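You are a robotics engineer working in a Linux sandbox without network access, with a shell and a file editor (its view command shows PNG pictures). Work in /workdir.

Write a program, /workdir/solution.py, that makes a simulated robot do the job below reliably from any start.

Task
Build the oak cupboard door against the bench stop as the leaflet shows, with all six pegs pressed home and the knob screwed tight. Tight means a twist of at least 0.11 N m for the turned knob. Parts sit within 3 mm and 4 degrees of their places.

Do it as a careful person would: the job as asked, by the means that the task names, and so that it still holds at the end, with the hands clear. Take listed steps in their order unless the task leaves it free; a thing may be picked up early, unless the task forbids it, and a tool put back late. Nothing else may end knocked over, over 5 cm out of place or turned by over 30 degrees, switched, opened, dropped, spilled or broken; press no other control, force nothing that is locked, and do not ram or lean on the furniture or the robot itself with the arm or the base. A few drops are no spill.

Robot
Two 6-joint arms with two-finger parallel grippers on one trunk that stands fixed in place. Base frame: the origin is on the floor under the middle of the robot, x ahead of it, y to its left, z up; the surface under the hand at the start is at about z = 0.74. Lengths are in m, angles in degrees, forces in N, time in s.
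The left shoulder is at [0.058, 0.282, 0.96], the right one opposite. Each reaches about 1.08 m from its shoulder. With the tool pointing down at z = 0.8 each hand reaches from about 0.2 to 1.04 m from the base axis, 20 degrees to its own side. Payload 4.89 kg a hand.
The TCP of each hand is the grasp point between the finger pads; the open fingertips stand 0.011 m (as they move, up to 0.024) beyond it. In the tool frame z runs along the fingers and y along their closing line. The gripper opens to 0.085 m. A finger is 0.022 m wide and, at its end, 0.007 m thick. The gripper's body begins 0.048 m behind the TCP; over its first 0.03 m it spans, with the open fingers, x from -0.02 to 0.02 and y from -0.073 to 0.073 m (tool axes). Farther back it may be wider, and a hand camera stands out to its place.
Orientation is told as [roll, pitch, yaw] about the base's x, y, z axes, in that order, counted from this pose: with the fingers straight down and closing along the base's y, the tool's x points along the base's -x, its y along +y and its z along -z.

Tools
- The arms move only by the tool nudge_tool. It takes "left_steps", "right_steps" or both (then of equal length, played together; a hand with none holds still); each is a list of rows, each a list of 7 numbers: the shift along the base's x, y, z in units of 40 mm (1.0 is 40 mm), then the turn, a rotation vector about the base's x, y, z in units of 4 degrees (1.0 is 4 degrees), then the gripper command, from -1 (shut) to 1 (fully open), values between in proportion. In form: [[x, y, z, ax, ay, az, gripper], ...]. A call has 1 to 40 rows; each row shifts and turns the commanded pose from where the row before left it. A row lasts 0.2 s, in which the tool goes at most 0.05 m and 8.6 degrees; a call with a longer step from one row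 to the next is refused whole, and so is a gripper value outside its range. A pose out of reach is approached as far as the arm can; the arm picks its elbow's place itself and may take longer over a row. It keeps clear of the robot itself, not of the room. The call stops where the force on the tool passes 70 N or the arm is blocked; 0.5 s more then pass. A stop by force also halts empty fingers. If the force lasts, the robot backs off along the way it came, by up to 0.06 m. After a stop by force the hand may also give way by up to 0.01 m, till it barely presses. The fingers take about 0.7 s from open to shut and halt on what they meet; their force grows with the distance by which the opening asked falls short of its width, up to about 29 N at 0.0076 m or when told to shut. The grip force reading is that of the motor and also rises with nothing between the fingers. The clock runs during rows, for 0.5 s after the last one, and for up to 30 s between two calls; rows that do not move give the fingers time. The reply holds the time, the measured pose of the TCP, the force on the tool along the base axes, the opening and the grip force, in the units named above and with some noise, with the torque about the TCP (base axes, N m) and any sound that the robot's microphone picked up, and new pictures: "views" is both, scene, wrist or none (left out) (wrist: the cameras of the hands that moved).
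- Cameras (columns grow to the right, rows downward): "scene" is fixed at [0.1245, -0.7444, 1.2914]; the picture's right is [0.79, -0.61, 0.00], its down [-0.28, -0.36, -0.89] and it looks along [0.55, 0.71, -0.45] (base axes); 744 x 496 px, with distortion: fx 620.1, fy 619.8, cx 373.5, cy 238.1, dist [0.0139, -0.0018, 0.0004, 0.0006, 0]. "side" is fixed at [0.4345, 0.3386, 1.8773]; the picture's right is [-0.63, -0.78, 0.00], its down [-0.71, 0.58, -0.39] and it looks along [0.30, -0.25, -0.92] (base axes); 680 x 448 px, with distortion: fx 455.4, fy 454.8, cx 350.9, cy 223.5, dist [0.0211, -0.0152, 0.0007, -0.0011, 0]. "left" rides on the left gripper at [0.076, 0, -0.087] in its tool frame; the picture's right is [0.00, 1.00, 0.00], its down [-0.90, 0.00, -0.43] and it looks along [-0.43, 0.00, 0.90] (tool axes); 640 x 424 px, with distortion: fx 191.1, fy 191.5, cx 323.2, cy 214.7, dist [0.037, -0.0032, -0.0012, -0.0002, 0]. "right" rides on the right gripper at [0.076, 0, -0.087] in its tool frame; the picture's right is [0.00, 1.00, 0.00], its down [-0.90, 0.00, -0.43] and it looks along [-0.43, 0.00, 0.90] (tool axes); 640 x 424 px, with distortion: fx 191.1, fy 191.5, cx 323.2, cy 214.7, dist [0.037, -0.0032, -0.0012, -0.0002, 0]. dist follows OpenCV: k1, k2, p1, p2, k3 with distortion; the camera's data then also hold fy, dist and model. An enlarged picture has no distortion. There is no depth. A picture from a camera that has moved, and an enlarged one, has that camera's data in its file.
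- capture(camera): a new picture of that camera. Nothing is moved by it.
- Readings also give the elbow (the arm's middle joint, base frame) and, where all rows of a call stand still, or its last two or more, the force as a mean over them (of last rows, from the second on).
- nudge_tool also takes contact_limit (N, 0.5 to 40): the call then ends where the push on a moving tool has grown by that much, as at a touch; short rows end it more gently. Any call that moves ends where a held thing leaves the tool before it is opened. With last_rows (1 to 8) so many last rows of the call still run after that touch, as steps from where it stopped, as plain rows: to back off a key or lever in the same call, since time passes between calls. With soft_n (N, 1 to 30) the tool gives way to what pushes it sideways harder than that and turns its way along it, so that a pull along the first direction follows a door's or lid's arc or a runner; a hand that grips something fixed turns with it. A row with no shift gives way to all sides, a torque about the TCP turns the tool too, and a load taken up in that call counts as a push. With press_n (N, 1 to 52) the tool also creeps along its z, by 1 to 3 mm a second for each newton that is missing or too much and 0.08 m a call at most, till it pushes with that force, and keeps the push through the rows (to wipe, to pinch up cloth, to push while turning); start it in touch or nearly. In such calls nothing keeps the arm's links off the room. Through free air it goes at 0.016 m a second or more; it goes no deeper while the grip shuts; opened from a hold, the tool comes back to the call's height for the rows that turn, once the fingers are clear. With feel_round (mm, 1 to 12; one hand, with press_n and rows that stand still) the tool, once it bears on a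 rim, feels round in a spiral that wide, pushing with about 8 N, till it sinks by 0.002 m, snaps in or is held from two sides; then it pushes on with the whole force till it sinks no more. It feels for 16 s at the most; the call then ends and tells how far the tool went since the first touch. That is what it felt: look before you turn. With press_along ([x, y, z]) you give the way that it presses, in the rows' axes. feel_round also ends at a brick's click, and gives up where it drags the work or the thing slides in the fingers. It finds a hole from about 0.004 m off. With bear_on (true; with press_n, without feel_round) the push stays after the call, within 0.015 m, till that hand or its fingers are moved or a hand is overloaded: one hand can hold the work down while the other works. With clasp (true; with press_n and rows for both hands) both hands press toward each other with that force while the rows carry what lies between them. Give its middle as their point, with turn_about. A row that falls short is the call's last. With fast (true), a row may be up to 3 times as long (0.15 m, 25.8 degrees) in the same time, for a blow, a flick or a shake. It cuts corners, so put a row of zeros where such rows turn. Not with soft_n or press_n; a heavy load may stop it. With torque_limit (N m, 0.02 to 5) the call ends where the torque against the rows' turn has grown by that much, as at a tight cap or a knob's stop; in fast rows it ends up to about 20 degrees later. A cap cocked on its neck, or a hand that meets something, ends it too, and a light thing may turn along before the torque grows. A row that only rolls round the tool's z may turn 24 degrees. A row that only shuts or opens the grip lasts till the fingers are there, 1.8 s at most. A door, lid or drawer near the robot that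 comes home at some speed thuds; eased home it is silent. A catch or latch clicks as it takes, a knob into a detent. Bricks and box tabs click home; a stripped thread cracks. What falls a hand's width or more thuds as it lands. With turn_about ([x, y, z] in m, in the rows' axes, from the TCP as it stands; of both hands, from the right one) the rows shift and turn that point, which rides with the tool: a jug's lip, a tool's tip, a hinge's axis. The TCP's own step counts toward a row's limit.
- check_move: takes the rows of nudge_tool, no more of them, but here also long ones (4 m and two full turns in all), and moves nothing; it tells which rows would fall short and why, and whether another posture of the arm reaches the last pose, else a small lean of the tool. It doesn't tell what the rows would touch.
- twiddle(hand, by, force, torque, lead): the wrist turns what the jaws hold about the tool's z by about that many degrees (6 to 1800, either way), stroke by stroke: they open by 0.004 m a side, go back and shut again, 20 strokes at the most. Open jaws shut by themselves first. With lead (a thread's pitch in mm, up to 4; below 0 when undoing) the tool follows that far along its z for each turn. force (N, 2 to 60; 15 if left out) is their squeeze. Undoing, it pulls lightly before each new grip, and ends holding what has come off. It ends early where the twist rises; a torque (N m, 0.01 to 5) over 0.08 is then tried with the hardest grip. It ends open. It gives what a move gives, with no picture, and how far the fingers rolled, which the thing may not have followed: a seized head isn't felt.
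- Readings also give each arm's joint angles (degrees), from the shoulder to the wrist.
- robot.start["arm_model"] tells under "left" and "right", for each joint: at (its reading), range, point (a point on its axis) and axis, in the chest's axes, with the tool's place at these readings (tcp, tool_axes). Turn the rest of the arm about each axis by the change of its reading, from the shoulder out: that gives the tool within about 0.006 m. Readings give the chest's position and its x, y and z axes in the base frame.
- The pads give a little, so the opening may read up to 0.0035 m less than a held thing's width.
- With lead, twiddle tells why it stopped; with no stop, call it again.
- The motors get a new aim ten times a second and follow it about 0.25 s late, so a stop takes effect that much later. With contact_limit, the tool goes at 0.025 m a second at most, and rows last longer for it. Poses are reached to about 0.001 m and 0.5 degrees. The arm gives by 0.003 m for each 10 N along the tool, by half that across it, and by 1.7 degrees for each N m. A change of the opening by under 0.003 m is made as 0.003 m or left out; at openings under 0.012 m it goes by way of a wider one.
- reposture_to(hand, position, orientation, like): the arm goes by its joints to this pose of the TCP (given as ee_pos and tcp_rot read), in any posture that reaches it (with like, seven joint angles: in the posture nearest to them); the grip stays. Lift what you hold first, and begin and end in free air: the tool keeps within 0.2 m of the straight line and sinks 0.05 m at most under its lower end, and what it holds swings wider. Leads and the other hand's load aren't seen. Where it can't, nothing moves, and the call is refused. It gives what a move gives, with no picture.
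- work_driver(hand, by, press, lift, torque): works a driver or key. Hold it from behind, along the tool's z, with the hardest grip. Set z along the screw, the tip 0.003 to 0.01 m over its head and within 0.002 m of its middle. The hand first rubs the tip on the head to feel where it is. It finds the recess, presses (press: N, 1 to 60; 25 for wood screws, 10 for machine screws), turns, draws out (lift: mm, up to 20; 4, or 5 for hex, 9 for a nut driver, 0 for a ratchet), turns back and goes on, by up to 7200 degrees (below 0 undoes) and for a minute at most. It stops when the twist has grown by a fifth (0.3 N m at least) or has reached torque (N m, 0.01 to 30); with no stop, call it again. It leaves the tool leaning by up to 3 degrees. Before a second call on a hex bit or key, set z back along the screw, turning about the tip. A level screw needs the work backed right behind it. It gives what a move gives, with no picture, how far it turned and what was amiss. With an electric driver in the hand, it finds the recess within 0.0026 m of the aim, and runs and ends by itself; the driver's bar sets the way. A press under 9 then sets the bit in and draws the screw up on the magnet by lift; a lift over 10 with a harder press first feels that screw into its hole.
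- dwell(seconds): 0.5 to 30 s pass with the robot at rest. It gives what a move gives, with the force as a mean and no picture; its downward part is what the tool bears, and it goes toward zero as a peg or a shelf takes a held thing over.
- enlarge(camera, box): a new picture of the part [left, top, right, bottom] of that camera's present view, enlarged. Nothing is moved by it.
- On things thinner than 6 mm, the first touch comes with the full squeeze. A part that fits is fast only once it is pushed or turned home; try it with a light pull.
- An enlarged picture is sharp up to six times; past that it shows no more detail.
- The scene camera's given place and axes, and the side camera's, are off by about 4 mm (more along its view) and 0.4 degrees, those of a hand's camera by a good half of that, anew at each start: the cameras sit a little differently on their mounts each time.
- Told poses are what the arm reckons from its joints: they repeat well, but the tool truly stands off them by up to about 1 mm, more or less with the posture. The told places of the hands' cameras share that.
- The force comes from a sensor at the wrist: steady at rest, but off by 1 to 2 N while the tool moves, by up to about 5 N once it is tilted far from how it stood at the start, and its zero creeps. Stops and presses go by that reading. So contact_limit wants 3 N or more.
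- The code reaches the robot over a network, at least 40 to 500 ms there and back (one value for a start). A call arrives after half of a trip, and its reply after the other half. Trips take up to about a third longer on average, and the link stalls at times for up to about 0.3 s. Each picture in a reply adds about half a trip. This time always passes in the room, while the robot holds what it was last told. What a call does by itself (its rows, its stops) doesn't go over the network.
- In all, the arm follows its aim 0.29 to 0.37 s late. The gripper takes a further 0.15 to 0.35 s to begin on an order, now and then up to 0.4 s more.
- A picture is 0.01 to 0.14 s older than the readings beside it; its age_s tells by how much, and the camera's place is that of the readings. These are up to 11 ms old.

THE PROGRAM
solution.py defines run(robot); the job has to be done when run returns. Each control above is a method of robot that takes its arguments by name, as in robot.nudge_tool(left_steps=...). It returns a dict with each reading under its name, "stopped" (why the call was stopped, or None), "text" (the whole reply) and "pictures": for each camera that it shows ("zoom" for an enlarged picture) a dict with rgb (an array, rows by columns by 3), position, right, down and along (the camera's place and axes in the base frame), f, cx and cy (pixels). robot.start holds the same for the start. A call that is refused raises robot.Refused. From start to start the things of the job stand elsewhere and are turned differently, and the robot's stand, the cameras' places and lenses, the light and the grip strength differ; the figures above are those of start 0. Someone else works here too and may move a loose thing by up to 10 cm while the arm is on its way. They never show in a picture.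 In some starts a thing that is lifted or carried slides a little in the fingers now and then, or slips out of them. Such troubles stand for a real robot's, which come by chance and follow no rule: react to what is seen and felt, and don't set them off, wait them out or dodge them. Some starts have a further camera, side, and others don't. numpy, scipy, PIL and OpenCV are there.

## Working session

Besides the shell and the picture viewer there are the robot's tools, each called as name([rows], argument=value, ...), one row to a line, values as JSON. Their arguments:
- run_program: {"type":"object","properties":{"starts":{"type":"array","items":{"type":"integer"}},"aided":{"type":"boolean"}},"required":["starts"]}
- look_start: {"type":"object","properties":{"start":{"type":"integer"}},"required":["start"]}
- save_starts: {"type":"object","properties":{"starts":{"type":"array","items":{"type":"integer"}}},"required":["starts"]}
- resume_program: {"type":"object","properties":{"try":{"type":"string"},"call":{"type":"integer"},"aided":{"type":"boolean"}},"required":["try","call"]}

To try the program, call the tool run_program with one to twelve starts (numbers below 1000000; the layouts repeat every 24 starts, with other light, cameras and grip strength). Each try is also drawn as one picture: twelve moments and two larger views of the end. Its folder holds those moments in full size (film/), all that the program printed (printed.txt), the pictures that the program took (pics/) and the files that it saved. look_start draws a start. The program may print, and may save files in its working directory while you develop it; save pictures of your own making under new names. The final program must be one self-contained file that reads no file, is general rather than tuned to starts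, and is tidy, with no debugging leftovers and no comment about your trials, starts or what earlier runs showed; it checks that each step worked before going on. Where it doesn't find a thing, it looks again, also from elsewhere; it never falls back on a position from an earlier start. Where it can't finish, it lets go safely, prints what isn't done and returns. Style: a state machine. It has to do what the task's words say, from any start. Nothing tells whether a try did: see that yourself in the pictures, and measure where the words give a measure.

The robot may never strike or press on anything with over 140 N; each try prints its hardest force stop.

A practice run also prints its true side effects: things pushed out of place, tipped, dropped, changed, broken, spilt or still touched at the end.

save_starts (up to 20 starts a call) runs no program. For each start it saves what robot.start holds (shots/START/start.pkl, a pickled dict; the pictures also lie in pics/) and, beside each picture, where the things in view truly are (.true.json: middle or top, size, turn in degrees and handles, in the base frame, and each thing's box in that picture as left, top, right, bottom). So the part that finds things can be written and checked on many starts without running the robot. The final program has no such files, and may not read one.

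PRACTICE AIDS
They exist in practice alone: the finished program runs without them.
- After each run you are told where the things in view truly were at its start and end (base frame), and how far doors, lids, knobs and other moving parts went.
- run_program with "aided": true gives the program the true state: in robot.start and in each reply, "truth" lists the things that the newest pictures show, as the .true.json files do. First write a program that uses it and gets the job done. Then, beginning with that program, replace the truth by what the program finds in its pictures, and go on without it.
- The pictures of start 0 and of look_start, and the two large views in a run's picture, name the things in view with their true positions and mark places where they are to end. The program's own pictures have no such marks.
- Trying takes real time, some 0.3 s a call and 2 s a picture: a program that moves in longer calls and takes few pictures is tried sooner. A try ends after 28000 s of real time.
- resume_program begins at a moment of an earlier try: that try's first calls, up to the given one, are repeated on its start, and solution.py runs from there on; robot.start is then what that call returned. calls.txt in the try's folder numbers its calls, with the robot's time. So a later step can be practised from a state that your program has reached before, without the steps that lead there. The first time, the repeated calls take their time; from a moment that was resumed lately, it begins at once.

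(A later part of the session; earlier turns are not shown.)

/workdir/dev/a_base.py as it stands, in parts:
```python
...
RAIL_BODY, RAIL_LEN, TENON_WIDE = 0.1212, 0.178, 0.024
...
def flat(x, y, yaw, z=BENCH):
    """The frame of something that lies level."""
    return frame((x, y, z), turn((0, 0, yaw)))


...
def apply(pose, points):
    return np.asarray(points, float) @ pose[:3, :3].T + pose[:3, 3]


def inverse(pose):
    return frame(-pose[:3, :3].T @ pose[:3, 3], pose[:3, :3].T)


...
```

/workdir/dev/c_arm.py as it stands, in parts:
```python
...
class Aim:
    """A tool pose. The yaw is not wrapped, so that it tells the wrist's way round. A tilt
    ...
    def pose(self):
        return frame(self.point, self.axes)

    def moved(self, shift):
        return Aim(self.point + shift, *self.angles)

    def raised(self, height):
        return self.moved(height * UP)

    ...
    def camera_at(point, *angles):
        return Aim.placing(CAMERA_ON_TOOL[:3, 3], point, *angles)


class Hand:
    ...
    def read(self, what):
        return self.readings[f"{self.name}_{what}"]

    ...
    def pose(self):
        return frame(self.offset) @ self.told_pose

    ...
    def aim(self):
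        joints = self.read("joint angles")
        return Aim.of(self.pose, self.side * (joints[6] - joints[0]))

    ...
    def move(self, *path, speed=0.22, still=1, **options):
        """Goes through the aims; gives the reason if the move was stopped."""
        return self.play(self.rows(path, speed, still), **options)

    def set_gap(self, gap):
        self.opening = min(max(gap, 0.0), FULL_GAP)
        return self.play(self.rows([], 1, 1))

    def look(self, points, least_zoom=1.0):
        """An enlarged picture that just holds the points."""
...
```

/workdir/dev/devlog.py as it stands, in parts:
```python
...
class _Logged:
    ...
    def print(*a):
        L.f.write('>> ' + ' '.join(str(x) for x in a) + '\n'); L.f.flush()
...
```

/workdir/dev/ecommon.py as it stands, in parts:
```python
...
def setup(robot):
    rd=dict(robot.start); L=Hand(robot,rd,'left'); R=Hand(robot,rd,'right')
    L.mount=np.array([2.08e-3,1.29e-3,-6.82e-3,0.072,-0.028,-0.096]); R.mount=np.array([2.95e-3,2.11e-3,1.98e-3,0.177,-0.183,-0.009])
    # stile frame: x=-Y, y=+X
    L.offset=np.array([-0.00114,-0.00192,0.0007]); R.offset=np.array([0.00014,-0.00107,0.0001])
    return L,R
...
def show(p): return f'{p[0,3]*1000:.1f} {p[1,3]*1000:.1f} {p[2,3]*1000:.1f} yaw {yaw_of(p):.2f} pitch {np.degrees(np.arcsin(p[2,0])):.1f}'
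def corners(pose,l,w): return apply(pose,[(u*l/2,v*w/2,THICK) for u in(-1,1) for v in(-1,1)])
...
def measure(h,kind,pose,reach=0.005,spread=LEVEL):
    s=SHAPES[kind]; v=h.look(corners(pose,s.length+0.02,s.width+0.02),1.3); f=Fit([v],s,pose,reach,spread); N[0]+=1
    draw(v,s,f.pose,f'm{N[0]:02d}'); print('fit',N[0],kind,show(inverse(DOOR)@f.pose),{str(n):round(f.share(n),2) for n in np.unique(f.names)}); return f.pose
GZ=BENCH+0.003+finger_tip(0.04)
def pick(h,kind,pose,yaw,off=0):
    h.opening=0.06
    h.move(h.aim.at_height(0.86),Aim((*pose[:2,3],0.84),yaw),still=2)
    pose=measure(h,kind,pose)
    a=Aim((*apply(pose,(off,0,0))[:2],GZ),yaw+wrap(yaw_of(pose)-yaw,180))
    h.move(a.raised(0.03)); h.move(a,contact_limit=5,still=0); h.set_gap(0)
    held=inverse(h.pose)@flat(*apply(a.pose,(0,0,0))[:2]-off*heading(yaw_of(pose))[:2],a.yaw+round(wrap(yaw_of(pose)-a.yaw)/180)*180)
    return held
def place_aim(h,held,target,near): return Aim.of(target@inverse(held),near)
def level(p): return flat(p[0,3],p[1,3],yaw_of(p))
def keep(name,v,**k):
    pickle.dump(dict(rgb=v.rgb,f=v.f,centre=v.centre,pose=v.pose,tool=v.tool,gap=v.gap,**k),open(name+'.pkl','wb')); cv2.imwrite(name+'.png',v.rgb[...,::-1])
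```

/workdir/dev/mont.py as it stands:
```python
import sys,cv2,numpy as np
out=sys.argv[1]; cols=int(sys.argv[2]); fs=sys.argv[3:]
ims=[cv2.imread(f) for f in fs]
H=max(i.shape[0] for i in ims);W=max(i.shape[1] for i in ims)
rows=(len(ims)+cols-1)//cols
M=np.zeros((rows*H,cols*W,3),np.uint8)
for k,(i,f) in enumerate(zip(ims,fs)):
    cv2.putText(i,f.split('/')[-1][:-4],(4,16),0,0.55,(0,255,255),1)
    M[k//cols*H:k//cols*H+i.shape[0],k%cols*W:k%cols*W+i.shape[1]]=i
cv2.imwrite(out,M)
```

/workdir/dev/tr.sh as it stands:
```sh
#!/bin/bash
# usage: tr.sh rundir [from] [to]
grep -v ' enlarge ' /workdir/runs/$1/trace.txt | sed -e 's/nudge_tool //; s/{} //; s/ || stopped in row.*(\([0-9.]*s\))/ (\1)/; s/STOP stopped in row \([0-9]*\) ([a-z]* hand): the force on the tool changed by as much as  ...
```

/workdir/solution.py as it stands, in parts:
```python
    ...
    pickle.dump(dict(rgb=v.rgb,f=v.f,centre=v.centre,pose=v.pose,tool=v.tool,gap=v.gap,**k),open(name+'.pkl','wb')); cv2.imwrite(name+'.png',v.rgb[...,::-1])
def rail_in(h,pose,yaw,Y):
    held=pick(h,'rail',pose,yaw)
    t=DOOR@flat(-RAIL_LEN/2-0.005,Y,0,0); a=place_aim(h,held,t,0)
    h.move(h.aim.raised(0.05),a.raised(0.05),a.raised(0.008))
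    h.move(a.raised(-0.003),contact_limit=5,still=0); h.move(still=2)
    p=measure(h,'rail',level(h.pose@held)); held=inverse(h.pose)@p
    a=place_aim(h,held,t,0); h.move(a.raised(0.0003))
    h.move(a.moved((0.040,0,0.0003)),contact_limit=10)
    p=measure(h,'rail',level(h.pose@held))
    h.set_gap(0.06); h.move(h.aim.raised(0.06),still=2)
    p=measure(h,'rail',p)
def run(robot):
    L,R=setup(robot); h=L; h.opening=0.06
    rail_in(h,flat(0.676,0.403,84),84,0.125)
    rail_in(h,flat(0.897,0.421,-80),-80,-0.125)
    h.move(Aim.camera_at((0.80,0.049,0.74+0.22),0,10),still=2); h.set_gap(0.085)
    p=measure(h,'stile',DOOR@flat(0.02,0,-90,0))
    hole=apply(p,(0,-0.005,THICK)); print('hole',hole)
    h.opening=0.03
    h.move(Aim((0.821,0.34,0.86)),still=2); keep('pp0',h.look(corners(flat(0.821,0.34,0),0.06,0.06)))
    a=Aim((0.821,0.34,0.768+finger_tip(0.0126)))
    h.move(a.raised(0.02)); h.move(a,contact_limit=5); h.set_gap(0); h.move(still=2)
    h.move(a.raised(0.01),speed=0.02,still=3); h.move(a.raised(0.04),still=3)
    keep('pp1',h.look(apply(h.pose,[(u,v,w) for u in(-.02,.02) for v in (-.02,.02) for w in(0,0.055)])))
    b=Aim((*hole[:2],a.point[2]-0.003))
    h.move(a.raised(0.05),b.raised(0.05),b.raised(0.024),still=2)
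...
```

View /tmp/m.png

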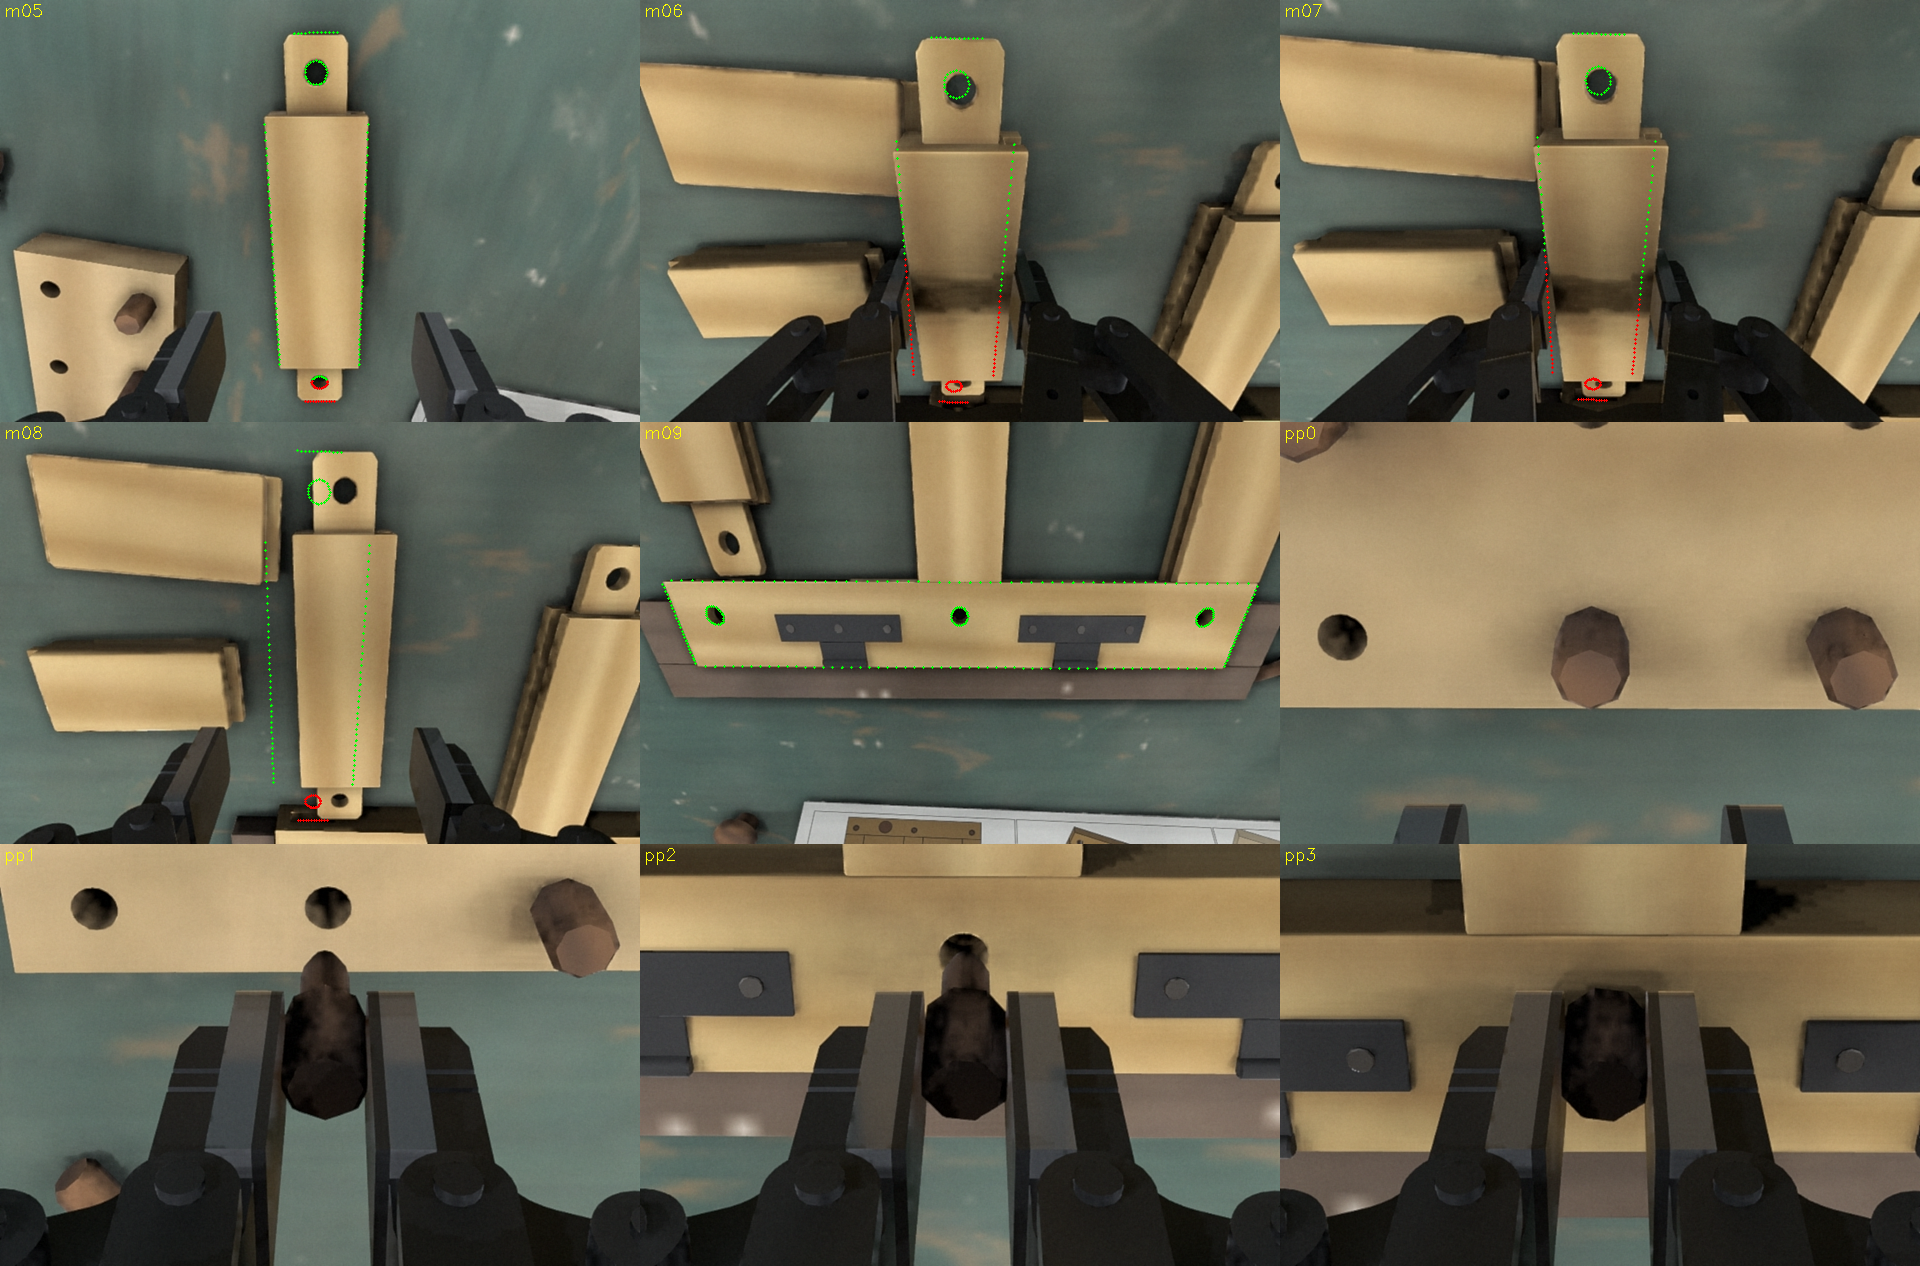

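```bash
cd /workdir/dev
python3 - <<'E'
s=open('ecommon.py').read().replace("def pick(h,kind,pose,yaw,off=0):\n    h.opening=0.06","def pick(h,kind,pose,yaw,off=0):\n    h.opening=0.05")
s+='''
def rail_in(h,pose,yaw,Y):
    held=pick(h,'rail',pose,yaw)
    t=DOOR@flat(-RAIL_LEN/2-0.005,Y,0,0); a=place_aim(h,held,t,0)
    h.move(h.aim.raised(0.05),a.raised(0.05),a.raised(0.008))
    h.move(a.raised(-0.003),contact_limit=5,still=0); h.move(still=2)
    p=measure(h,'rail',level(h.pose@held)); held=inverse(h.pose)@p
    a=place_aim(h,held,t,0); h.move(a.raised(0.0003))
    h.move(a.moved((0.040,0,0.0003)),contact_limit=10)
    h.set_gap(0.06); h.move(h.aim.raised(0.06),still=2)
def board_in(h,pose,yaw,Y,row,err=0):
    held=pick(h,'board',pose,yaw)
    y2=90*np.sign(yaw)
    t=DOOR@flat(-0.147,Y+err,y2,0); a=place_aim(h,held,t,y2)
    h.move(h.aim.raised(0.045),a.raised(0.045),a.raised(0.02))
    h.move(a.raised(-0.003),contact_limit=5,still=0); h.move(still=2)
    p=measure(h,'board',level(h.pose@held)); held=inverse(h.pose)@p
    a=place_aim(h,held,t,y2); h.move(a.raised(0.0003))
    goal=-0.02-0.04*row; part=min(goal-0.021,-0.09)
    h.move(a.moved((part+0.147,0,0.0003)),contact_limit=8)
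    h.set_gap(0.048); b=h.aim; h.move(b.raised(0.03)); h.opening=0; b=b.moved((-0.02-0.0135-0.005,0,0.002)); h.move(b.raised(0.03),still=4)
    h.move(b,contact_limit=5,still=0); h.move(b.moved((goal-part+0.012,0,0)),contact_limit=8)
    h.opening=0.05; h.move(h.aim.moved((-0.003,0,0.01)),Aim((*apply(DOOR,(goal,Y,0))[:2],0.84),y2),still=2)
    measure(h,'board',DOOR@flat(goal,Y,90,0))
'''
open('ecommon.py','w').write(s)
E
cat > e8.py <<'E'
def run(robot):
    global DOOR
    L,R=setup(robot); h=L; h.opening=0.05
    DOOR=DOOR@flat(0.0007,0.0008,0,0)
    board_in(h,flat(0.657,-0.137,87),87,0.0625,0)
    board_in(h,flat(0.73,-0.157,93),93,0.0625,1,0.0012)
    rail_in(h,flat(0.72,-0.063,2),2,-0.125)
E
cat a_base.py b_view.py c_arm.py ecommon.py e8.py devlog.py > ../solution.py; tail -2 ../runs/011_start0/calls.txt
```

```text
94 185.9 s nudge_tool
95 187.6 s nudge_tool
```

resume_program(try="011_start0", call=95)

```text
start 0: the program ran to its end; ended at 288 s after 49 calls; force stops 0; side effects: none; picture: runs/012_start0/film.png
truly, at the start (base frame, m): closing stile middle [0.544, 0.102, 0.755], turned 91.0 degrees; end rail middle [0.676, 0.403, 0.75], turned -6.0 degrees; middle rail middle [0.686, 0.007, 0.75], turned -59.0 degrees; end rail middle [0.897, 0.421, 0.75], turned 10.0 degrees; tongued board middle [0.57, -0.21, 0.75], turned 174.0 degrees; tongued board middle [0.566, -0.334, 0.75], turned -141.0 degrees; tongued board middle [0.658, -0.135, 0.75], turned 87.0 degrees; tongued board middle [0.685, -0.285, 0.75], turned -110.0 degrees; tongued board middle [0.73, -0.157, 0.75], turned -87.0 degrees; tongued board middle [0.883, -0.37, 0.75], turned -29.0 degrees; joint peg middle [0.745, 0.424, 0.747], turned 65.0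 degrees; joint peg middle [0.853, 0.239, 0.747], turned -71.0 degrees; joint peg middle [0.779, 0.295, 0.762], turned -90.0 degrees; joint peg middle [0.821, 0.385, 0.762], turned -90.0 degrees; joint peg middle [0.821, 0.34, 0.762], turned -90.0 degrees; joint peg middle [0.915, 0.289, 0.747], turned 35.0 degrees
truly, at the end (base frame, m): closing stile middle [0.544, 0.102, 0.755], turned 91.0 degrees; end rail middle [0.749, 0.177, 0.75], turned -91.0 degrees; middle rail middle [0.75, 0.051, 0.75], turned -91.0 degrees; end rail middle [0.738, -0.074, 0.75], turned 90.0 degrees; tongued board middle [0.57, -0.21, 0.75], turned 174.0 degrees; tongued board middle [0.566, -0.334, 0.75], turned -141.0 degrees; tongued board middle [0.763, 0.135, 0.75], turned 178.0 degrees; tongued board middle [0.685, -0.285, 0.75], turned -110.0 degrees; tongued board middle [0.7, 0.114, 0.764], turned -92.0 degrees; tongued board middle [0.883, -0.37, 0.75], turned -29.0 degrees; joint peg middle [0.745, 0.424, 0.747], turned 65.0 degrees; joint peg middle [0.853, 0.239, 0.747], turned -71.0 degrees; joint peg middle [0.78, 0.296, 0.762], turned -89.0 degrees; joint peg middle [0.821, 0.386, 0.762], turned -90.0 degrees; joint peg middle [0.826, 0.05, 0.76], turned -90.0 degrees; joint peg middle [0.915, 0.289, 0.747], turned 35.0 degrees
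```

```bash
cd /workdir/dev; W=180 ./tr.sh 012_start0; cd ../runs/012_start0;  python3 /workdir/dev/mont.py /tmp/m.png 3 m0*.png
```

```text
#1 L n16 d[-168.0,-186.8,-8.3] g0.18 -> [0.6578,-0.1357,0.8391] [0.3,0.0,86.8] F[-0.3,0.4,0.3] gap 0.0496 gf 0.1 t=191.9
>> fit 1 board -153.2 -189.0 0.0 yaw 86.69 pitch 0.0 {'back': 1.0,'left': 0.82,'right': 0.8}
#3 L n3 d[-0.4,-2.0,-44.7] g0.18 -> [0.6575,-0.1375,0.7948] [0.3,0.0,86.7] F[-0.2,0.1,-0.5] gap 0.0496 gf 0.2 t=194.5
#4 {cl5} L n1 d[0.0,0.1,-30.1] g0.18 -> [0.6576,-0.1376,0.7647] [-0.4,-0.1,86.7] F[-0.4,0.2,0.0] gap 0.0496 gf 0.0 t=196.8
#5 L n1 d[0.0,0.0,0.0] g-1.00 -> [0.6577,-0.1375,0.7642] [-0.2,-0.1,86.7] F[0.0,0.7,0.2] gap 0.04 gf 28.5 t=199.3
#6 L n11 d[6.3,251.5,19.8] g-1.00 -> [0.6634,0.1139,0.7842] [-0.2,-0.1,89.8] F[-0.4,-0.4,-1.0] gap 0.04 gf 28.5 t=202.7
#7 {cl5} L n1 d[0.2,0.0,-23.0] g-1.00 -> [0.6638,0.114,0.7642] [-0.1,-0.1,89.8] F[0.2,0.0,1.0] gap 0.04 gf 28.5 t=204.9 TOUCH
#8 L n2 d[0.0,0.0,0.0] g-1.00 -> [0.6637,0.114,0.7642] [-0.1,-0.1,89.8] F[0.1,-0.1,-0.2] gap 0.04 gf 29.1 t=206.4
>> fit 2 board -146.8 61.6 0.0 yaw 89.51 pitch 0.0 {'back': 0.91,'left': 0.59,'right': 0.59}
#10 L n2 d[-0.2,0.9,0.3] g-1.00 -> [0.6636,0.1154,0.7642] [-0.1,-0.1,90.3] F[-0.3,0.4,1.0] gap 0.04 gf 28.9 t=208.7
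#11 {cl8} L n3 d[57.0,-0.2,0.1] g-1.00 -> [0.6699,0.1147,0.7641] [-0.1,-0.1,90.3] F[-0.3,-0.1,-1.8] gap 0.0403 gf 28.9 t=210.4 TOUCH
#12 L n1 d[0.0,0.0,0.0] g0.13 -> [0.6699,0.1147,0.7641] [-0.1,-0.1,90.3] F[0.0,0.0,-1.3] gap 0.0481 gf 0.1 t=212.2
#13 L n2 d[0.0,0.0,30.0] g0.13 -> [0.6699,0.1148,0.794] [-0.1,-0.1,90.3] F[-0.4,-0.4,-0.5] gap 0.0481 gf 0.0 t=213.7
#14 L n5 d[-38.5,-0.0,2.0] g-1.00 -> [0.6311,0.1151,0.7967] [-0.1,0.0,90.4] F[0.0,-0.6,0.1] gap 0.0 gf 22.2 t=215.8
#15 {cl5} L n1 d[0.1,-0.1,-30.2] g-1.00 -> [0.6312,0.1149,0.7663] [-0.1,0.0,90.3] F[0.3,-0.3,-0.1] gap 0.0 gf 22.4 t=218.1
#16 {cl8} L n3 d[82.1,-0.1,-0.1] g-1.00 -> [0.7129,0.1145,0.7661] [-0.1,0.1,90.3] F[-1.3,-2.8,-0.6] gap 0.0 gf 22.0 t=222.9
#17 L n7 d[77.6,-0.4,73.2] g0.18 -> [0.7906,0.1143,0.8398] [-0.2,-0.3,90.3] F[-0.3,0.1,-0.5] gap 0.0496 gf 0.0 t=225.5
>> fit 3 board -25.9 62.9 0.0 yaw 86.12 pitch 0.0 {'back': 0.0,'left': 0.0,'right': 0.4}
#19 L n11 d[-59.6,-269.3,-0.2] g0.18 -> [0.7316,-0.1547,0.8388] [-0.1,-0.1,93.0] F[0.0,0.2,0.2] gap 0.0496 gf 0.0 t=229.7
>> fit 4 board -80.5 -208.9 0.0 yaw 92.73 pitch 0.0 {'back': 0.73,'left': 0.93,'right': 0.8}
#21 L n3 d[-0.9,-2.2,-44.6] g0.18 -> [0.7301,-0.1564,0.7943] [0.0,-0.2,92.9] F[-0.2,-0.4,0.0] gap 0.0496 gf 0.1 t=232.2
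#22 {cl5} L n1 d[0.1,-0.3,-29.9] g0.18 -> [0.7304,-0.1576,0.7646] [-0.1,-0.1,92.9] F[0.3,-0.5,0.2] gap 0.0496 gf 0.2 t=234.5
#23 L n1 d[0.0,0.0,0.0] g-1.00 -> [0.7303,-0.1575,0.7646] [-0.1,-0.1,92.9] F[-0.1,-0.3,-0.3] gap 0.04 gf 28.5 t=236.8
#24 L n12 d[-66.6,272.5,20.0] g-1.00 -> [0.6641,0.1155,0.785] [0.0,0.2,90.3] F[0.1,0.1,0.1] gap 0.04 gf 28.7 t=240.3
#25 {cl5} L n1 d[-0.1,-0.1,-23.1] g-1.00 -> [0.6642,0.1151,0.7844] [0.1,0.2,90.3] F[0.2,0.4,-0.9] gap 0.04 gf 28.2 t=241.9 TOUCH
#26 L n2 d[0.0,0.0,0.0] g-1.00 -> [0.6642,0.1152,0.7847] [0.0,0.2,90.3] F[0.3,0.0,-0.8] gap 0.04 gf 28.8 t=243.4
>> fit 5 board -151.8 63.5 0.0 yaw 92.79 pitch 0.0 {'back': 0.0,'left': 0.64,'right': 0.0}
#28 L n2 d[4.7,0.1,0.5] g-1.00 -> [0.6687,0.1148,0.7851] [0.1,0.2,87.3] F[-0.1,0.0,0.1] gap 0.04 gf 28.4 t=245.8
#29 {cl8} L n3 d[57.1,0.1,-0.0] g-1.00 -> [0.7007,0.1156,0.7846] [0.1,0.0,87.5] F[0.6,0.4,-1.2] gap 0.04 gf 28.7 t=248.5 TOUCH
#30 L n1 d[0.0,0.0,0.0] g0.13 -> [0.7002,0.1149,0.7856] [0.2,0.0,87.5] F[0.4,-0.1,0.0] gap 0.0481 gf 0.1 t=250.4
#31 L n2 d[-0.3,-0.5,30.7] g0.13 -> [0.6997,0.1142,0.8157] [0.2,0.0,87.5] F[-0.4,-0.7,-0.5] gap 0.0481 gf 0.0 t=251.9
#32 L n5 d[-38.3,0.2,2.0] g-1.00 -> [0.6616,0.1148,0.8181] [0.2,0.1,87.5] F[0.1,-0.4,-0.3] gap 0.0 gf 23.8 t=254.1
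#33 {cl5} L n1 d[0.0,0.0,-30.2] g-1.00 -> [0.6622,0.1147,0.7881] [0.2,0.1,87.5] F[0.8,-0.7,-0.7] gap 0.0 gf 23.1 t=256.4
#34 {cl8} L n2 d[41.8,0.1,-0.2] g-1.00 -> [0.6689,0.114,0.7879] [0.2,0.1,87.5] F[-2.3,-1.5,1.0] gap 0.0 gf 23.5 t=258.1 TOUCH
#35 L n7 d[81.9,0.2,51.4] g0.18 -> [0.751,0.115,0.8388] [-0.1,-0.2,89.6] F[-0.3,0.0,-0.8] gap 0.0496 gf 0.0 t=260.7
>> fit 6 board -60.0 62.5 0.0 yaw 90.00 pitch 0.0 {'back': 0.0,'left': 0.0,'right': 0.0}
#37 L n16 d[-29.8,-175.6,0.2] g0.18 -> [0.7213,-0.0608,0.8387] [0.0,0.0,2.3] F[-0.3,0.1,-0.6] gap 0.0496 gf 0.1 t=265.8
>> fit 7 rail -87.5 -112.9 0.0 yaw 1.79 pitch 0.0 {'back': 0.17,'hole': 0.12,'left': 0.78,'right': 0.82}
#39 L n3 d[2.2,-0.2,-44.6] g0.18 -> [0.7231,-0.0605,0.7941] [0.0,0.0,1.8] F[-0.2,0.4,-0.1] gap 0.0496 gf 0.1 t=268.2
#40 {cl5} L n1 d[0.1,-0.2,-29.9] g0.18 -> [0.7238,-0.0611,0.7646] [0.0,0.1,1.8] F[-0.3,-0.1,0.2] gap 0.0496 gf 0.0 t=270.5
#41 L n1 d[0.0,0.0,0.0] g-1.00 -> [0.7236,-0.0611,0.7647] [0.0,0.0,1.8] F[-0.7,0.2,0.5] gap 0.04 gf 28.9 t=272.9
#42 L n5 d[-6.5,-12.0,8.1] g-1.00 -> [0.7168,-0.0733,0.7723] [-0.2,-0.3,-0.3] F[-0.3,-0.1,0.1] gap 0.04 gf 28.7 t=275.0
#43 {cl5} L n1 d[0.1,0.0,-10.9] g-1.00 -> [0.7169,-0.0736,0.765] [-0.2,-0.3,-0.3] F[0.2,-0.4,-0.8] gap 0.04 gf 28.5 t=277.0 TOUCH
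#44 L n2 d[0.0,0.0,0.0] g-1.00 -> [0.7169,-0.0736,0.765] [-0.2,-0.3,-0.3] F[-0.2,-0.5,1.1] gap 0.04 gf 28.8 t=278.5
>> fit 8 rail -93.6 -124.6 0.0 yaw -0.46 pitch 0.0 {'back': 0.25,'hole': 0.21,'left': 0.82,'right': 0.84}
#46 L n2 d[-0.4,-0.4,0.3] g-1.00 -> [0.7171,-0.0738,0.7652] [0.1,0.0,0.2] F[-0.2,-0.7,-0.1] gap 0.04 gf 28.3 t=280.7
#47 {cl10} L n2 d[39.8,-0.1,0.0] g-1.00 -> [0.7559,-0.0737,0.7649] [-0.2,-0.3,0.2] F[0.7,-0.8,0.2] gap 0.04 gf 28.4 t=283.7
#48 L n1 d[0.0,0.0,0.0] g0.41 -> [0.7558,-0.0737,0.765] [-0.2,-0.3,0.2] F[0.4,-0.3,0.2] gap 0.0603 gf 0.0 t=285.4
#49 L n4 d[-0.3,0.1,59.9] g0.41 -> [0.7557,-0.0735,0.8246] [-0.2,-0.2,0.2] F[0.5,-0.5,-0.4] gap 0.0603 gf 0.1 t=287.3
```

View /tmp/m.png

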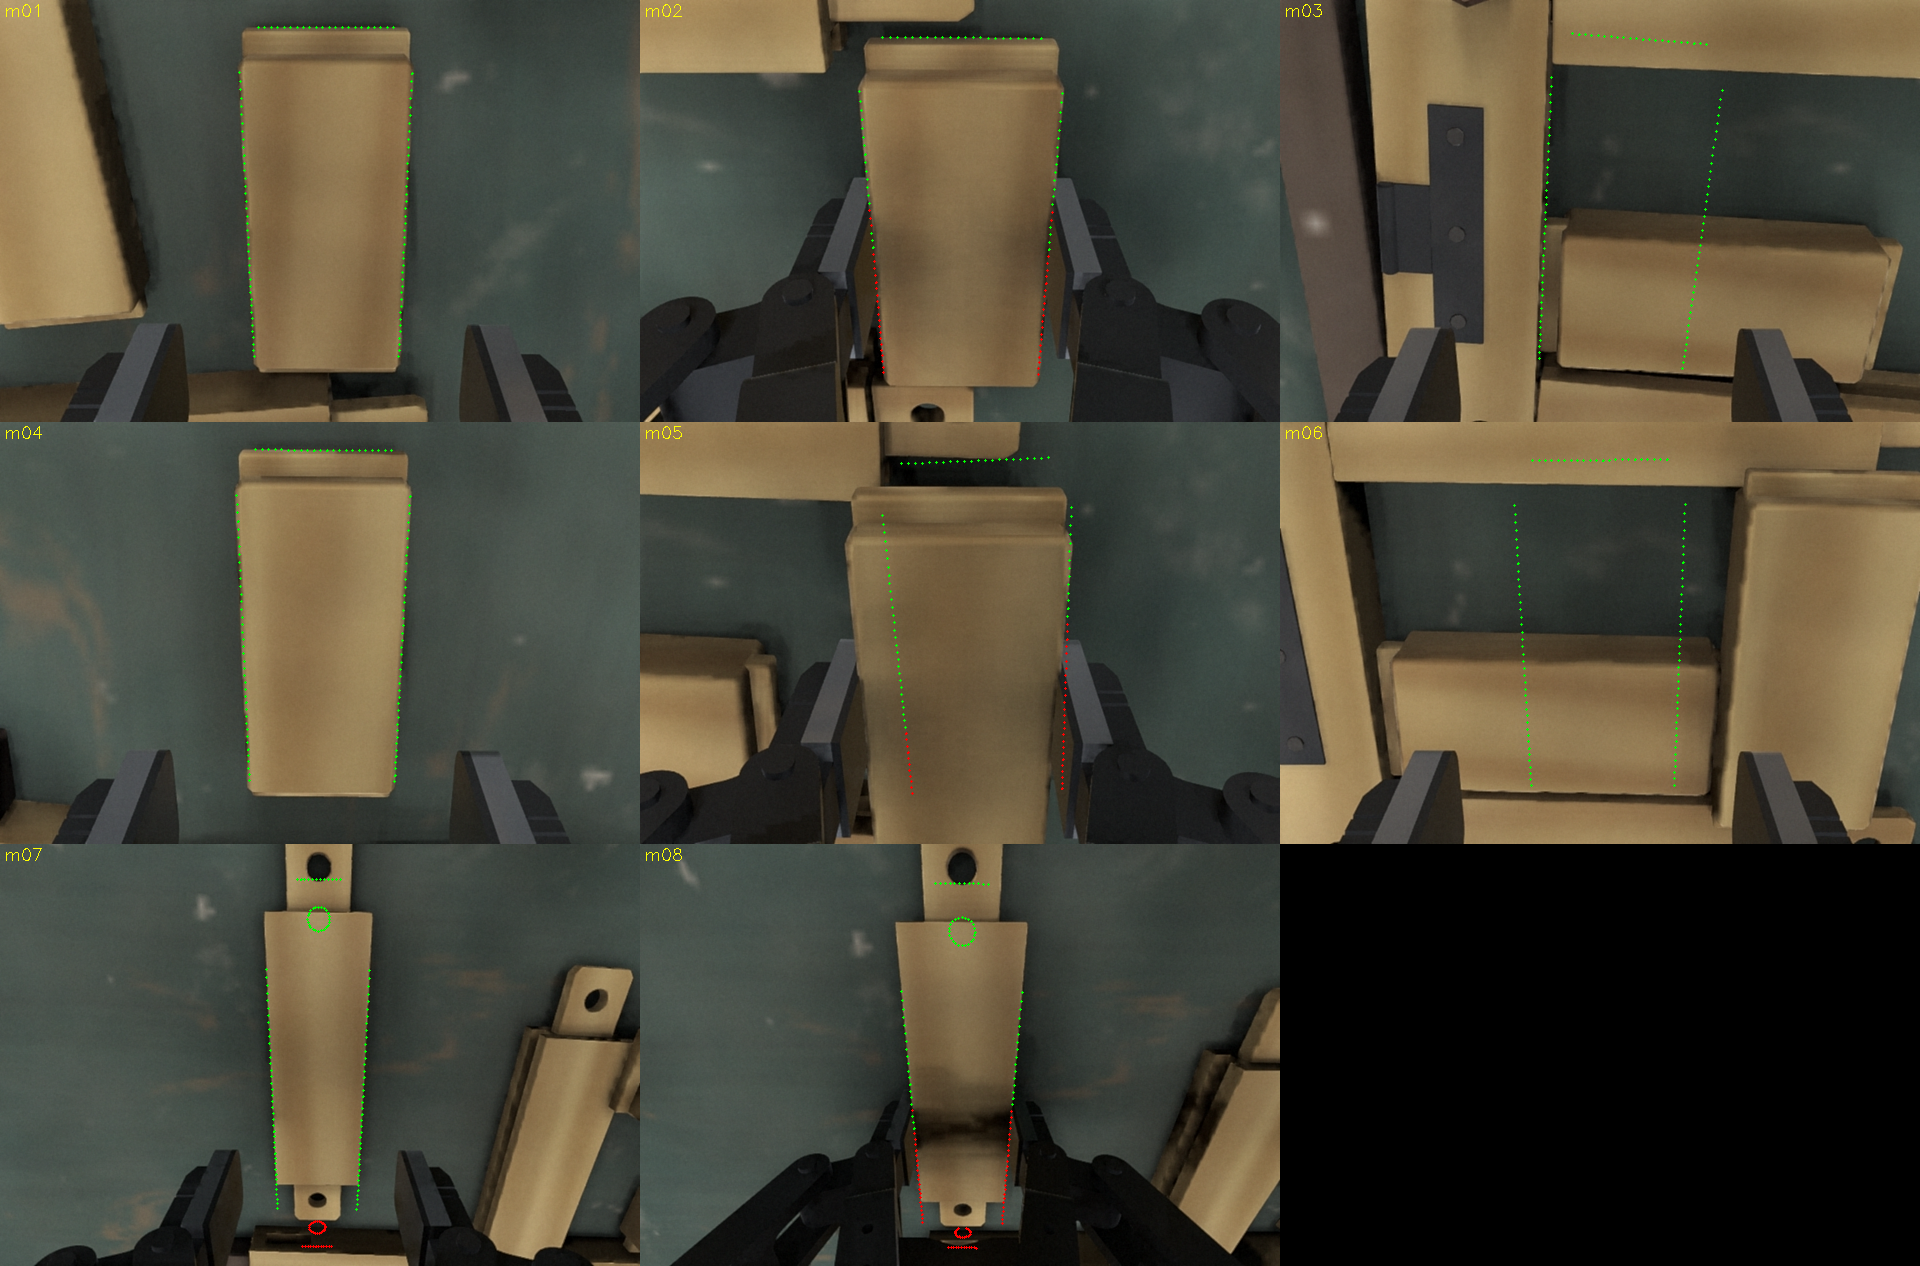

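```bash
cd /workdir/dev; cat > e9.py <<'E'
def run(robot):
    global DOOR
    L,R=setup(robot); h=L; h.opening=0.085
    DOOR=DOOR@flat(0.0007,0.0008,0,0)
    p=flat(0.57,-0.21,-6)
    for k,(eye,yaw,tilt) in enumerate((((0,0,0.15),84,0),((-0.13,0,0.13),-6,15),((0,-0.13,0.13),84,15))):
        h.move(Aim.camera_at(apply(p,eye),yaw,tilt),still=2); keep(f'bd{k}',h.look(corners(p,0.11,0.05)),part=p)
    q=DOOR@flat(-0.125,0.0625,0,0)
    h.move(Aim((0.6,0,0.9),0),Aim.camera_at(apply(q,(-0.13,0,0.11)),0,25),still=2); keep('mouth',h.look(corners(q,0.05,0.13)),part=q)
    h.move(Aim.camera_at(apply(q,(0,0,0.17)),0,0),still=2); keep('bay',h.look(corners(q,0.1,0.18)),part=q)
    held=pick(h,'board',flat(0.73,-0.157,93),93)
    y2=90; Y=0.0625
    t=DOOR@flat(-0.149,Y,y2,0); a=place_aim(h,held,t,y2)
    h.move(h.aim.raised(0.045),a.raised(0.045),a.raised(0.02))
    h.move(a.raised(-0.003),contact_limit=5,still=0); h.move(still=2)
    p=measure(h,'board',level(h.pose@held)); held=inverse(h.pose)@p
    a=place_aim(h,held,t,y2).raised(0.0004)
    for e in (-0.003,-0.002,-0.001,0,0.001):
        h.move(a.moved((0,e,0)),a.moved((0.005,e,0)),speed=0.02,still=2)
        h.move(a.moved((0.013,e,0)),speed=0.02,still=3); print('e',e,show(inverse(DOOR)@h.pose@held),h.force,h.read('ft_torque'))
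        h.move(a.moved((0,e,0)),speed=0.02,still=1)
E
cat a_base.py b_view.py c_arm.py ecommon.py e9.py devlog.py > ../solution.py
```

```text
(no output)
```

resume_program(try="011_start0", call=95)

```text
start 0: the program ran to its end; ended at 265 s after 34 calls; force stops 0; side effects: none; picture: runs/013_start0/film.png
truly, at the start (base frame, m): closing stile middle [0.544, 0.102, 0.755], turned 91.0 degrees; end rail middle [0.676, 0.403, 0.75], turned -6.0 degrees; middle rail middle [0.686, 0.007, 0.75], turned -59.0 degrees; end rail middle [0.897, 0.421, 0.75], turned 10.0 degrees; tongued board middle [0.57, -0.21, 0.75], turned 174.0 degrees; tongued board middle [0.566, -0.334, 0.75], turned -141.0 degrees; tongued board middle [0.658, -0.135, 0.75], turned 87.0 degrees; tongued board middle [0.685, -0.285, 0.75], turned -110.0 degrees; tongued board middle [0.73, -0.157, 0.75], turned -87.0 degrees; tongued board middle [0.883, -0.37, 0.75], turned -29.0 degrees; joint peg middle [0.745, 0.424, 0.747], turned 65.0 degrees; joint peg middle [0.853, 0.239, 0.747], turned -71.0 degrees; joint peg middle [0.779, 0.295, 0.762], turned -90.0 degrees; joint peg middle [0.821, 0.385, 0.762], turned -90.0 degrees; joint peg middle [0.821, 0.34, 0.762], turned -90.0 degrees; joint peg middle [0.915, 0.289, 0.747], turned 35.0 degrees
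truly, at the end (base frame, m): closing stile middle [0.544, 0.102, 0.755], turned 91.0 degrees; end rail middle [0.75, 0.176, 0.75], turned -90.0 degrees; middle rail middle [0.75, 0.05, 0.75], turned -90.0 degrees; end rail middle [0.72, -0.063, 0.75], turned 92.0 degrees; tongued board middle [0.57, -0.21, 0.75], turned 174.0 degrees; tongued board middle [0.566, -0.334, 0.75], turned -141.0 degrees; tongued board middle [0.657, -0.137, 0.75], turned 87.0 degrees; tongued board middle [0.685, -0.285, 0.75], turned -110.0 degrees; tongued board middle [0.637, 0.063, 0.75], turned -107.0 degrees; tongued board middle [0.883, -0.37, 0.75], turned -29.0 degrees; joint peg middle [0.745, 0.424, 0.747], turned 65.0 degrees; joint peg middle [0.853, 0.239, 0.747], turned -71.0 degrees; joint peg middle [0.78, 0.296, 0.762], turned -89.0 degrees; joint peg middle [0.821, 0.386, 0.762], turned -90.0 degrees; joint peg middle [0.826, 0.05, 0.76], turned -90.0 degrees; joint peg middle [0.915, 0.289, 0.747], turned 35.0 degrees
```

```bash
cd /workdir/dev; W=150 ./tr.sh 013_start0 9; cd ../runs/013_start0;  python3 /workdir/dev/mont.py /tmp/m.png 3 bd?.png mouth.png bay.png m0*.png
```

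```text
#9 L n7 d[100.6,-0.3,19.5] g1.00 -> [0.7611,0.1149,0.822] [0.2,0.1,0.0] F[-0.1,0.3,-0.9] gap 0.0851 gf 0.0 t=210.7
#11 L n17 d[-30.4,-269.5,17.1] g0.18 -> [0.731,-0.1554,0.8397] [0.0,-0.2,93.0] F[-0.4,0.2,0.0] gap 0.0503 gf 0.1 t=215.9
>> fit 1 board -80.5 -208.5 0.0 yaw 92.89 pitch 0.0 {'back': 0.55,'left': 0.85,'right': 0.72}
#13 L n3 d[-0.7,-1.6,-45.0] g0.18 -> [0.73,-0.1567,0.795] [0.0,-0.2,93.0] F[-0.4,0.2,0.6] gap 0.0503 gf 0.1 t=218.4
#14 {cl5} L n1 d[0.1,-0.0,-30.2] g0.18 -> [0.7302,-0.1569,0.7646] [0.0,-0.2,93.0] F[0.2,0.4,-0.2] gap 0.0503 gf 0.0 t=220.7
#15 L n1 d[0.0,0.0,0.0] g-1.00 -> [0.7301,-0.157,0.7648] [0.2,0.1,93.0] F[-0.6,0.2,-0.1] gap 0.04 gf 28.5 t=223.1
#16 L n12 d[-68.6,270.9,20.2] g-1.00 -> [0.6613,0.1139,0.7853] [0.3,0.1,89.9] F[-0.5,-0.2,-1.0] gap 0.0155 gf 2.1 t=226.4 STOP stopped in row 12 (left
#17 {cl5} L n1 d[0.3,0.1,-23.5] g-1.00 -> [0.6617,0.1144,0.7823] [0.4,0.2,89.9] F[0.4,0.0,-0.3] gap 0.0 gf 21.0 t=227.9 TOUCH
#18 L n2 d[0.0,0.0,0.0] g-1.00 -> [0.661,0.1136,0.7829] [0.3,0.2,89.9] F[0.6,0.6,-0.9] gap 0.0 gf 21.9 t=229.4
>> fit 2 board -149.6 62.1 0.0 yaw 89.79 pitch 0.0 {'back': 0.0,'left': 0.0,'right': 0.0}
#20 L n5 d[5.2,-3.1,0.8] g-1.00 -> [0.6663,0.1106,0.7841] [0.3,0.2,89.9] F[0.3,-0.9,-0.2] gap 0.0 gf 21.7 t=232.3
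#21 L n7 d[8.1,0.2,-0.3] g-1.00 -> [0.6753,0.1107,0.7836] [0.3,0.2,89.9] F[0.1,-0.4,0.2] gap 0.0 gf 21.1 t=234.9
>> e -0.003 -135.3 59.2 0.7 yaw 89.79 pitch 0.0 [ 0.1 -0.4  0.2] [0.05,0.0,0.01]
#22 L n6 d[-13.2,0.1,-0.1] g-1.00 -> [0.6614,0.1105,0.7836] [0.3,0.2,89.9] F[0.7,-0.2,0.2] gap 0.0 gf 21.4 t=237.2
#23 L n5 d[5.1,1.2,-0.1] g-1.00 -> [0.6661,0.1118,0.7835] [0.3,0.2,90.4] F[-0.1,0.3,0.2] gap 0.0 gf 20.9 t=239.3
#24 L n7 d[8.2,0.1,-0.1] g-1.00 -> [0.675,0.1118,0.7836] [0.3,0.2,90.4] F[0.0,0.1,-1.3] gap 0.0 gf 21.2 t=241.8
>> e -0.002 -135.6 60.3 0.7 yaw 90.29 pitch 0.0 [ 0.   0.1 -1.3] [-0.03,-0.01,0.01]
#25 L n6 d[-13.1,0.1,-0.1] g-1.00 -> [0.6619,0.1119,0.7833] [0.4,0.2,89.9] F[0.4,-0.2,-0.6] gap 0.0 gf 20.9 t=244.2
#26 L n5 d[4.9,1.1,0.0] g-1.00 -> [0.6666,0.1131,0.7832] [0.4,0.2,90.0] F[0.3,-0.3,-0.4] gap 0.0 gf 21.2 t=246.3
#27 L n7 d[8.0,-0.0,0.0] g-1.00 -> [0.6746,0.1133,0.7838] [0.4,0.2,89.9] F[-0.4,0.2,-0.5] gap 0.0 gf 21.5 t=248.9
>> e -0.001 -136.1 61.8 0.9 yaw 89.79 pitch -0.0 [-0.4  0.2 -0.5] [-0.04,-0.08,0.01]
#28 L n6 d[-13.0,-0.1,-0.2] g-1.00 -> [0.6619,0.1131,0.7836] [0.4,0.2,90.4] F[0.8,-0.2,-0.7] gap 0.0 gf 21.0 t=251.2
#29 L n5 d[4.9,1.0,-0.1] g-1.00 -> [0.6666,0.1143,0.7833] [0.4,0.2,90.4] F[0.0,-0.4,-0.2] gap 0.0 gf 21.4 t=253.3
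#30 L n7 d[8.0,-0.1,0.0] g-1.00 -> [0.6742,0.114,0.7838] [0.1,0.0,90.1] F[-0.9,-0.2,-0.2] gap 0.0 gf 21.0 t=255.8
>> e 0 -136.3 62.6 0.9 yaw 89.99 pitch 0.2 [-0.9 -0.2 -0.2] [0.02,-0.14,0.01]
#31 L n6 d[-12.8,0.0,-0.2] g-1.00 -> [0.6623,0.1139,0.7836] [0.1,0.0,90.1] F[0.3,-0.5,-0.7] gap 0.0 gf 21.3 t=258.1
#32 L n5 d[4.8,1.1,-0.1] g-1.00 -> [0.6666,0.1152,0.7833] [0.2,0.0,90.1] F[-0.3,0.2,-0.3] gap 0.0 gf 21.3 t=260.2
#33 L n7 d[8.0,-0.1,0.0] g-1.00 -> [0.6748,0.1154,0.7832] [0.4,0.4,90.1] F[0.5,0.2,0.4] gap 0.0 gf 21.8 t=262.8
>> e 0.001 -135.9 63.7 0.3 yaw 89.99 pitch -0.2 [0.5 0.2 0.4] [-0.03,0.05,0.01]
#34 L n6 d[-13.1,-0.1,0.0] g-1.00 -> [0.6615,0.1151,0.784] [0.4,0.4,90.1] F[0.5,0.0,0.1] gap 0.0 gf 21.0 t=265.2
```

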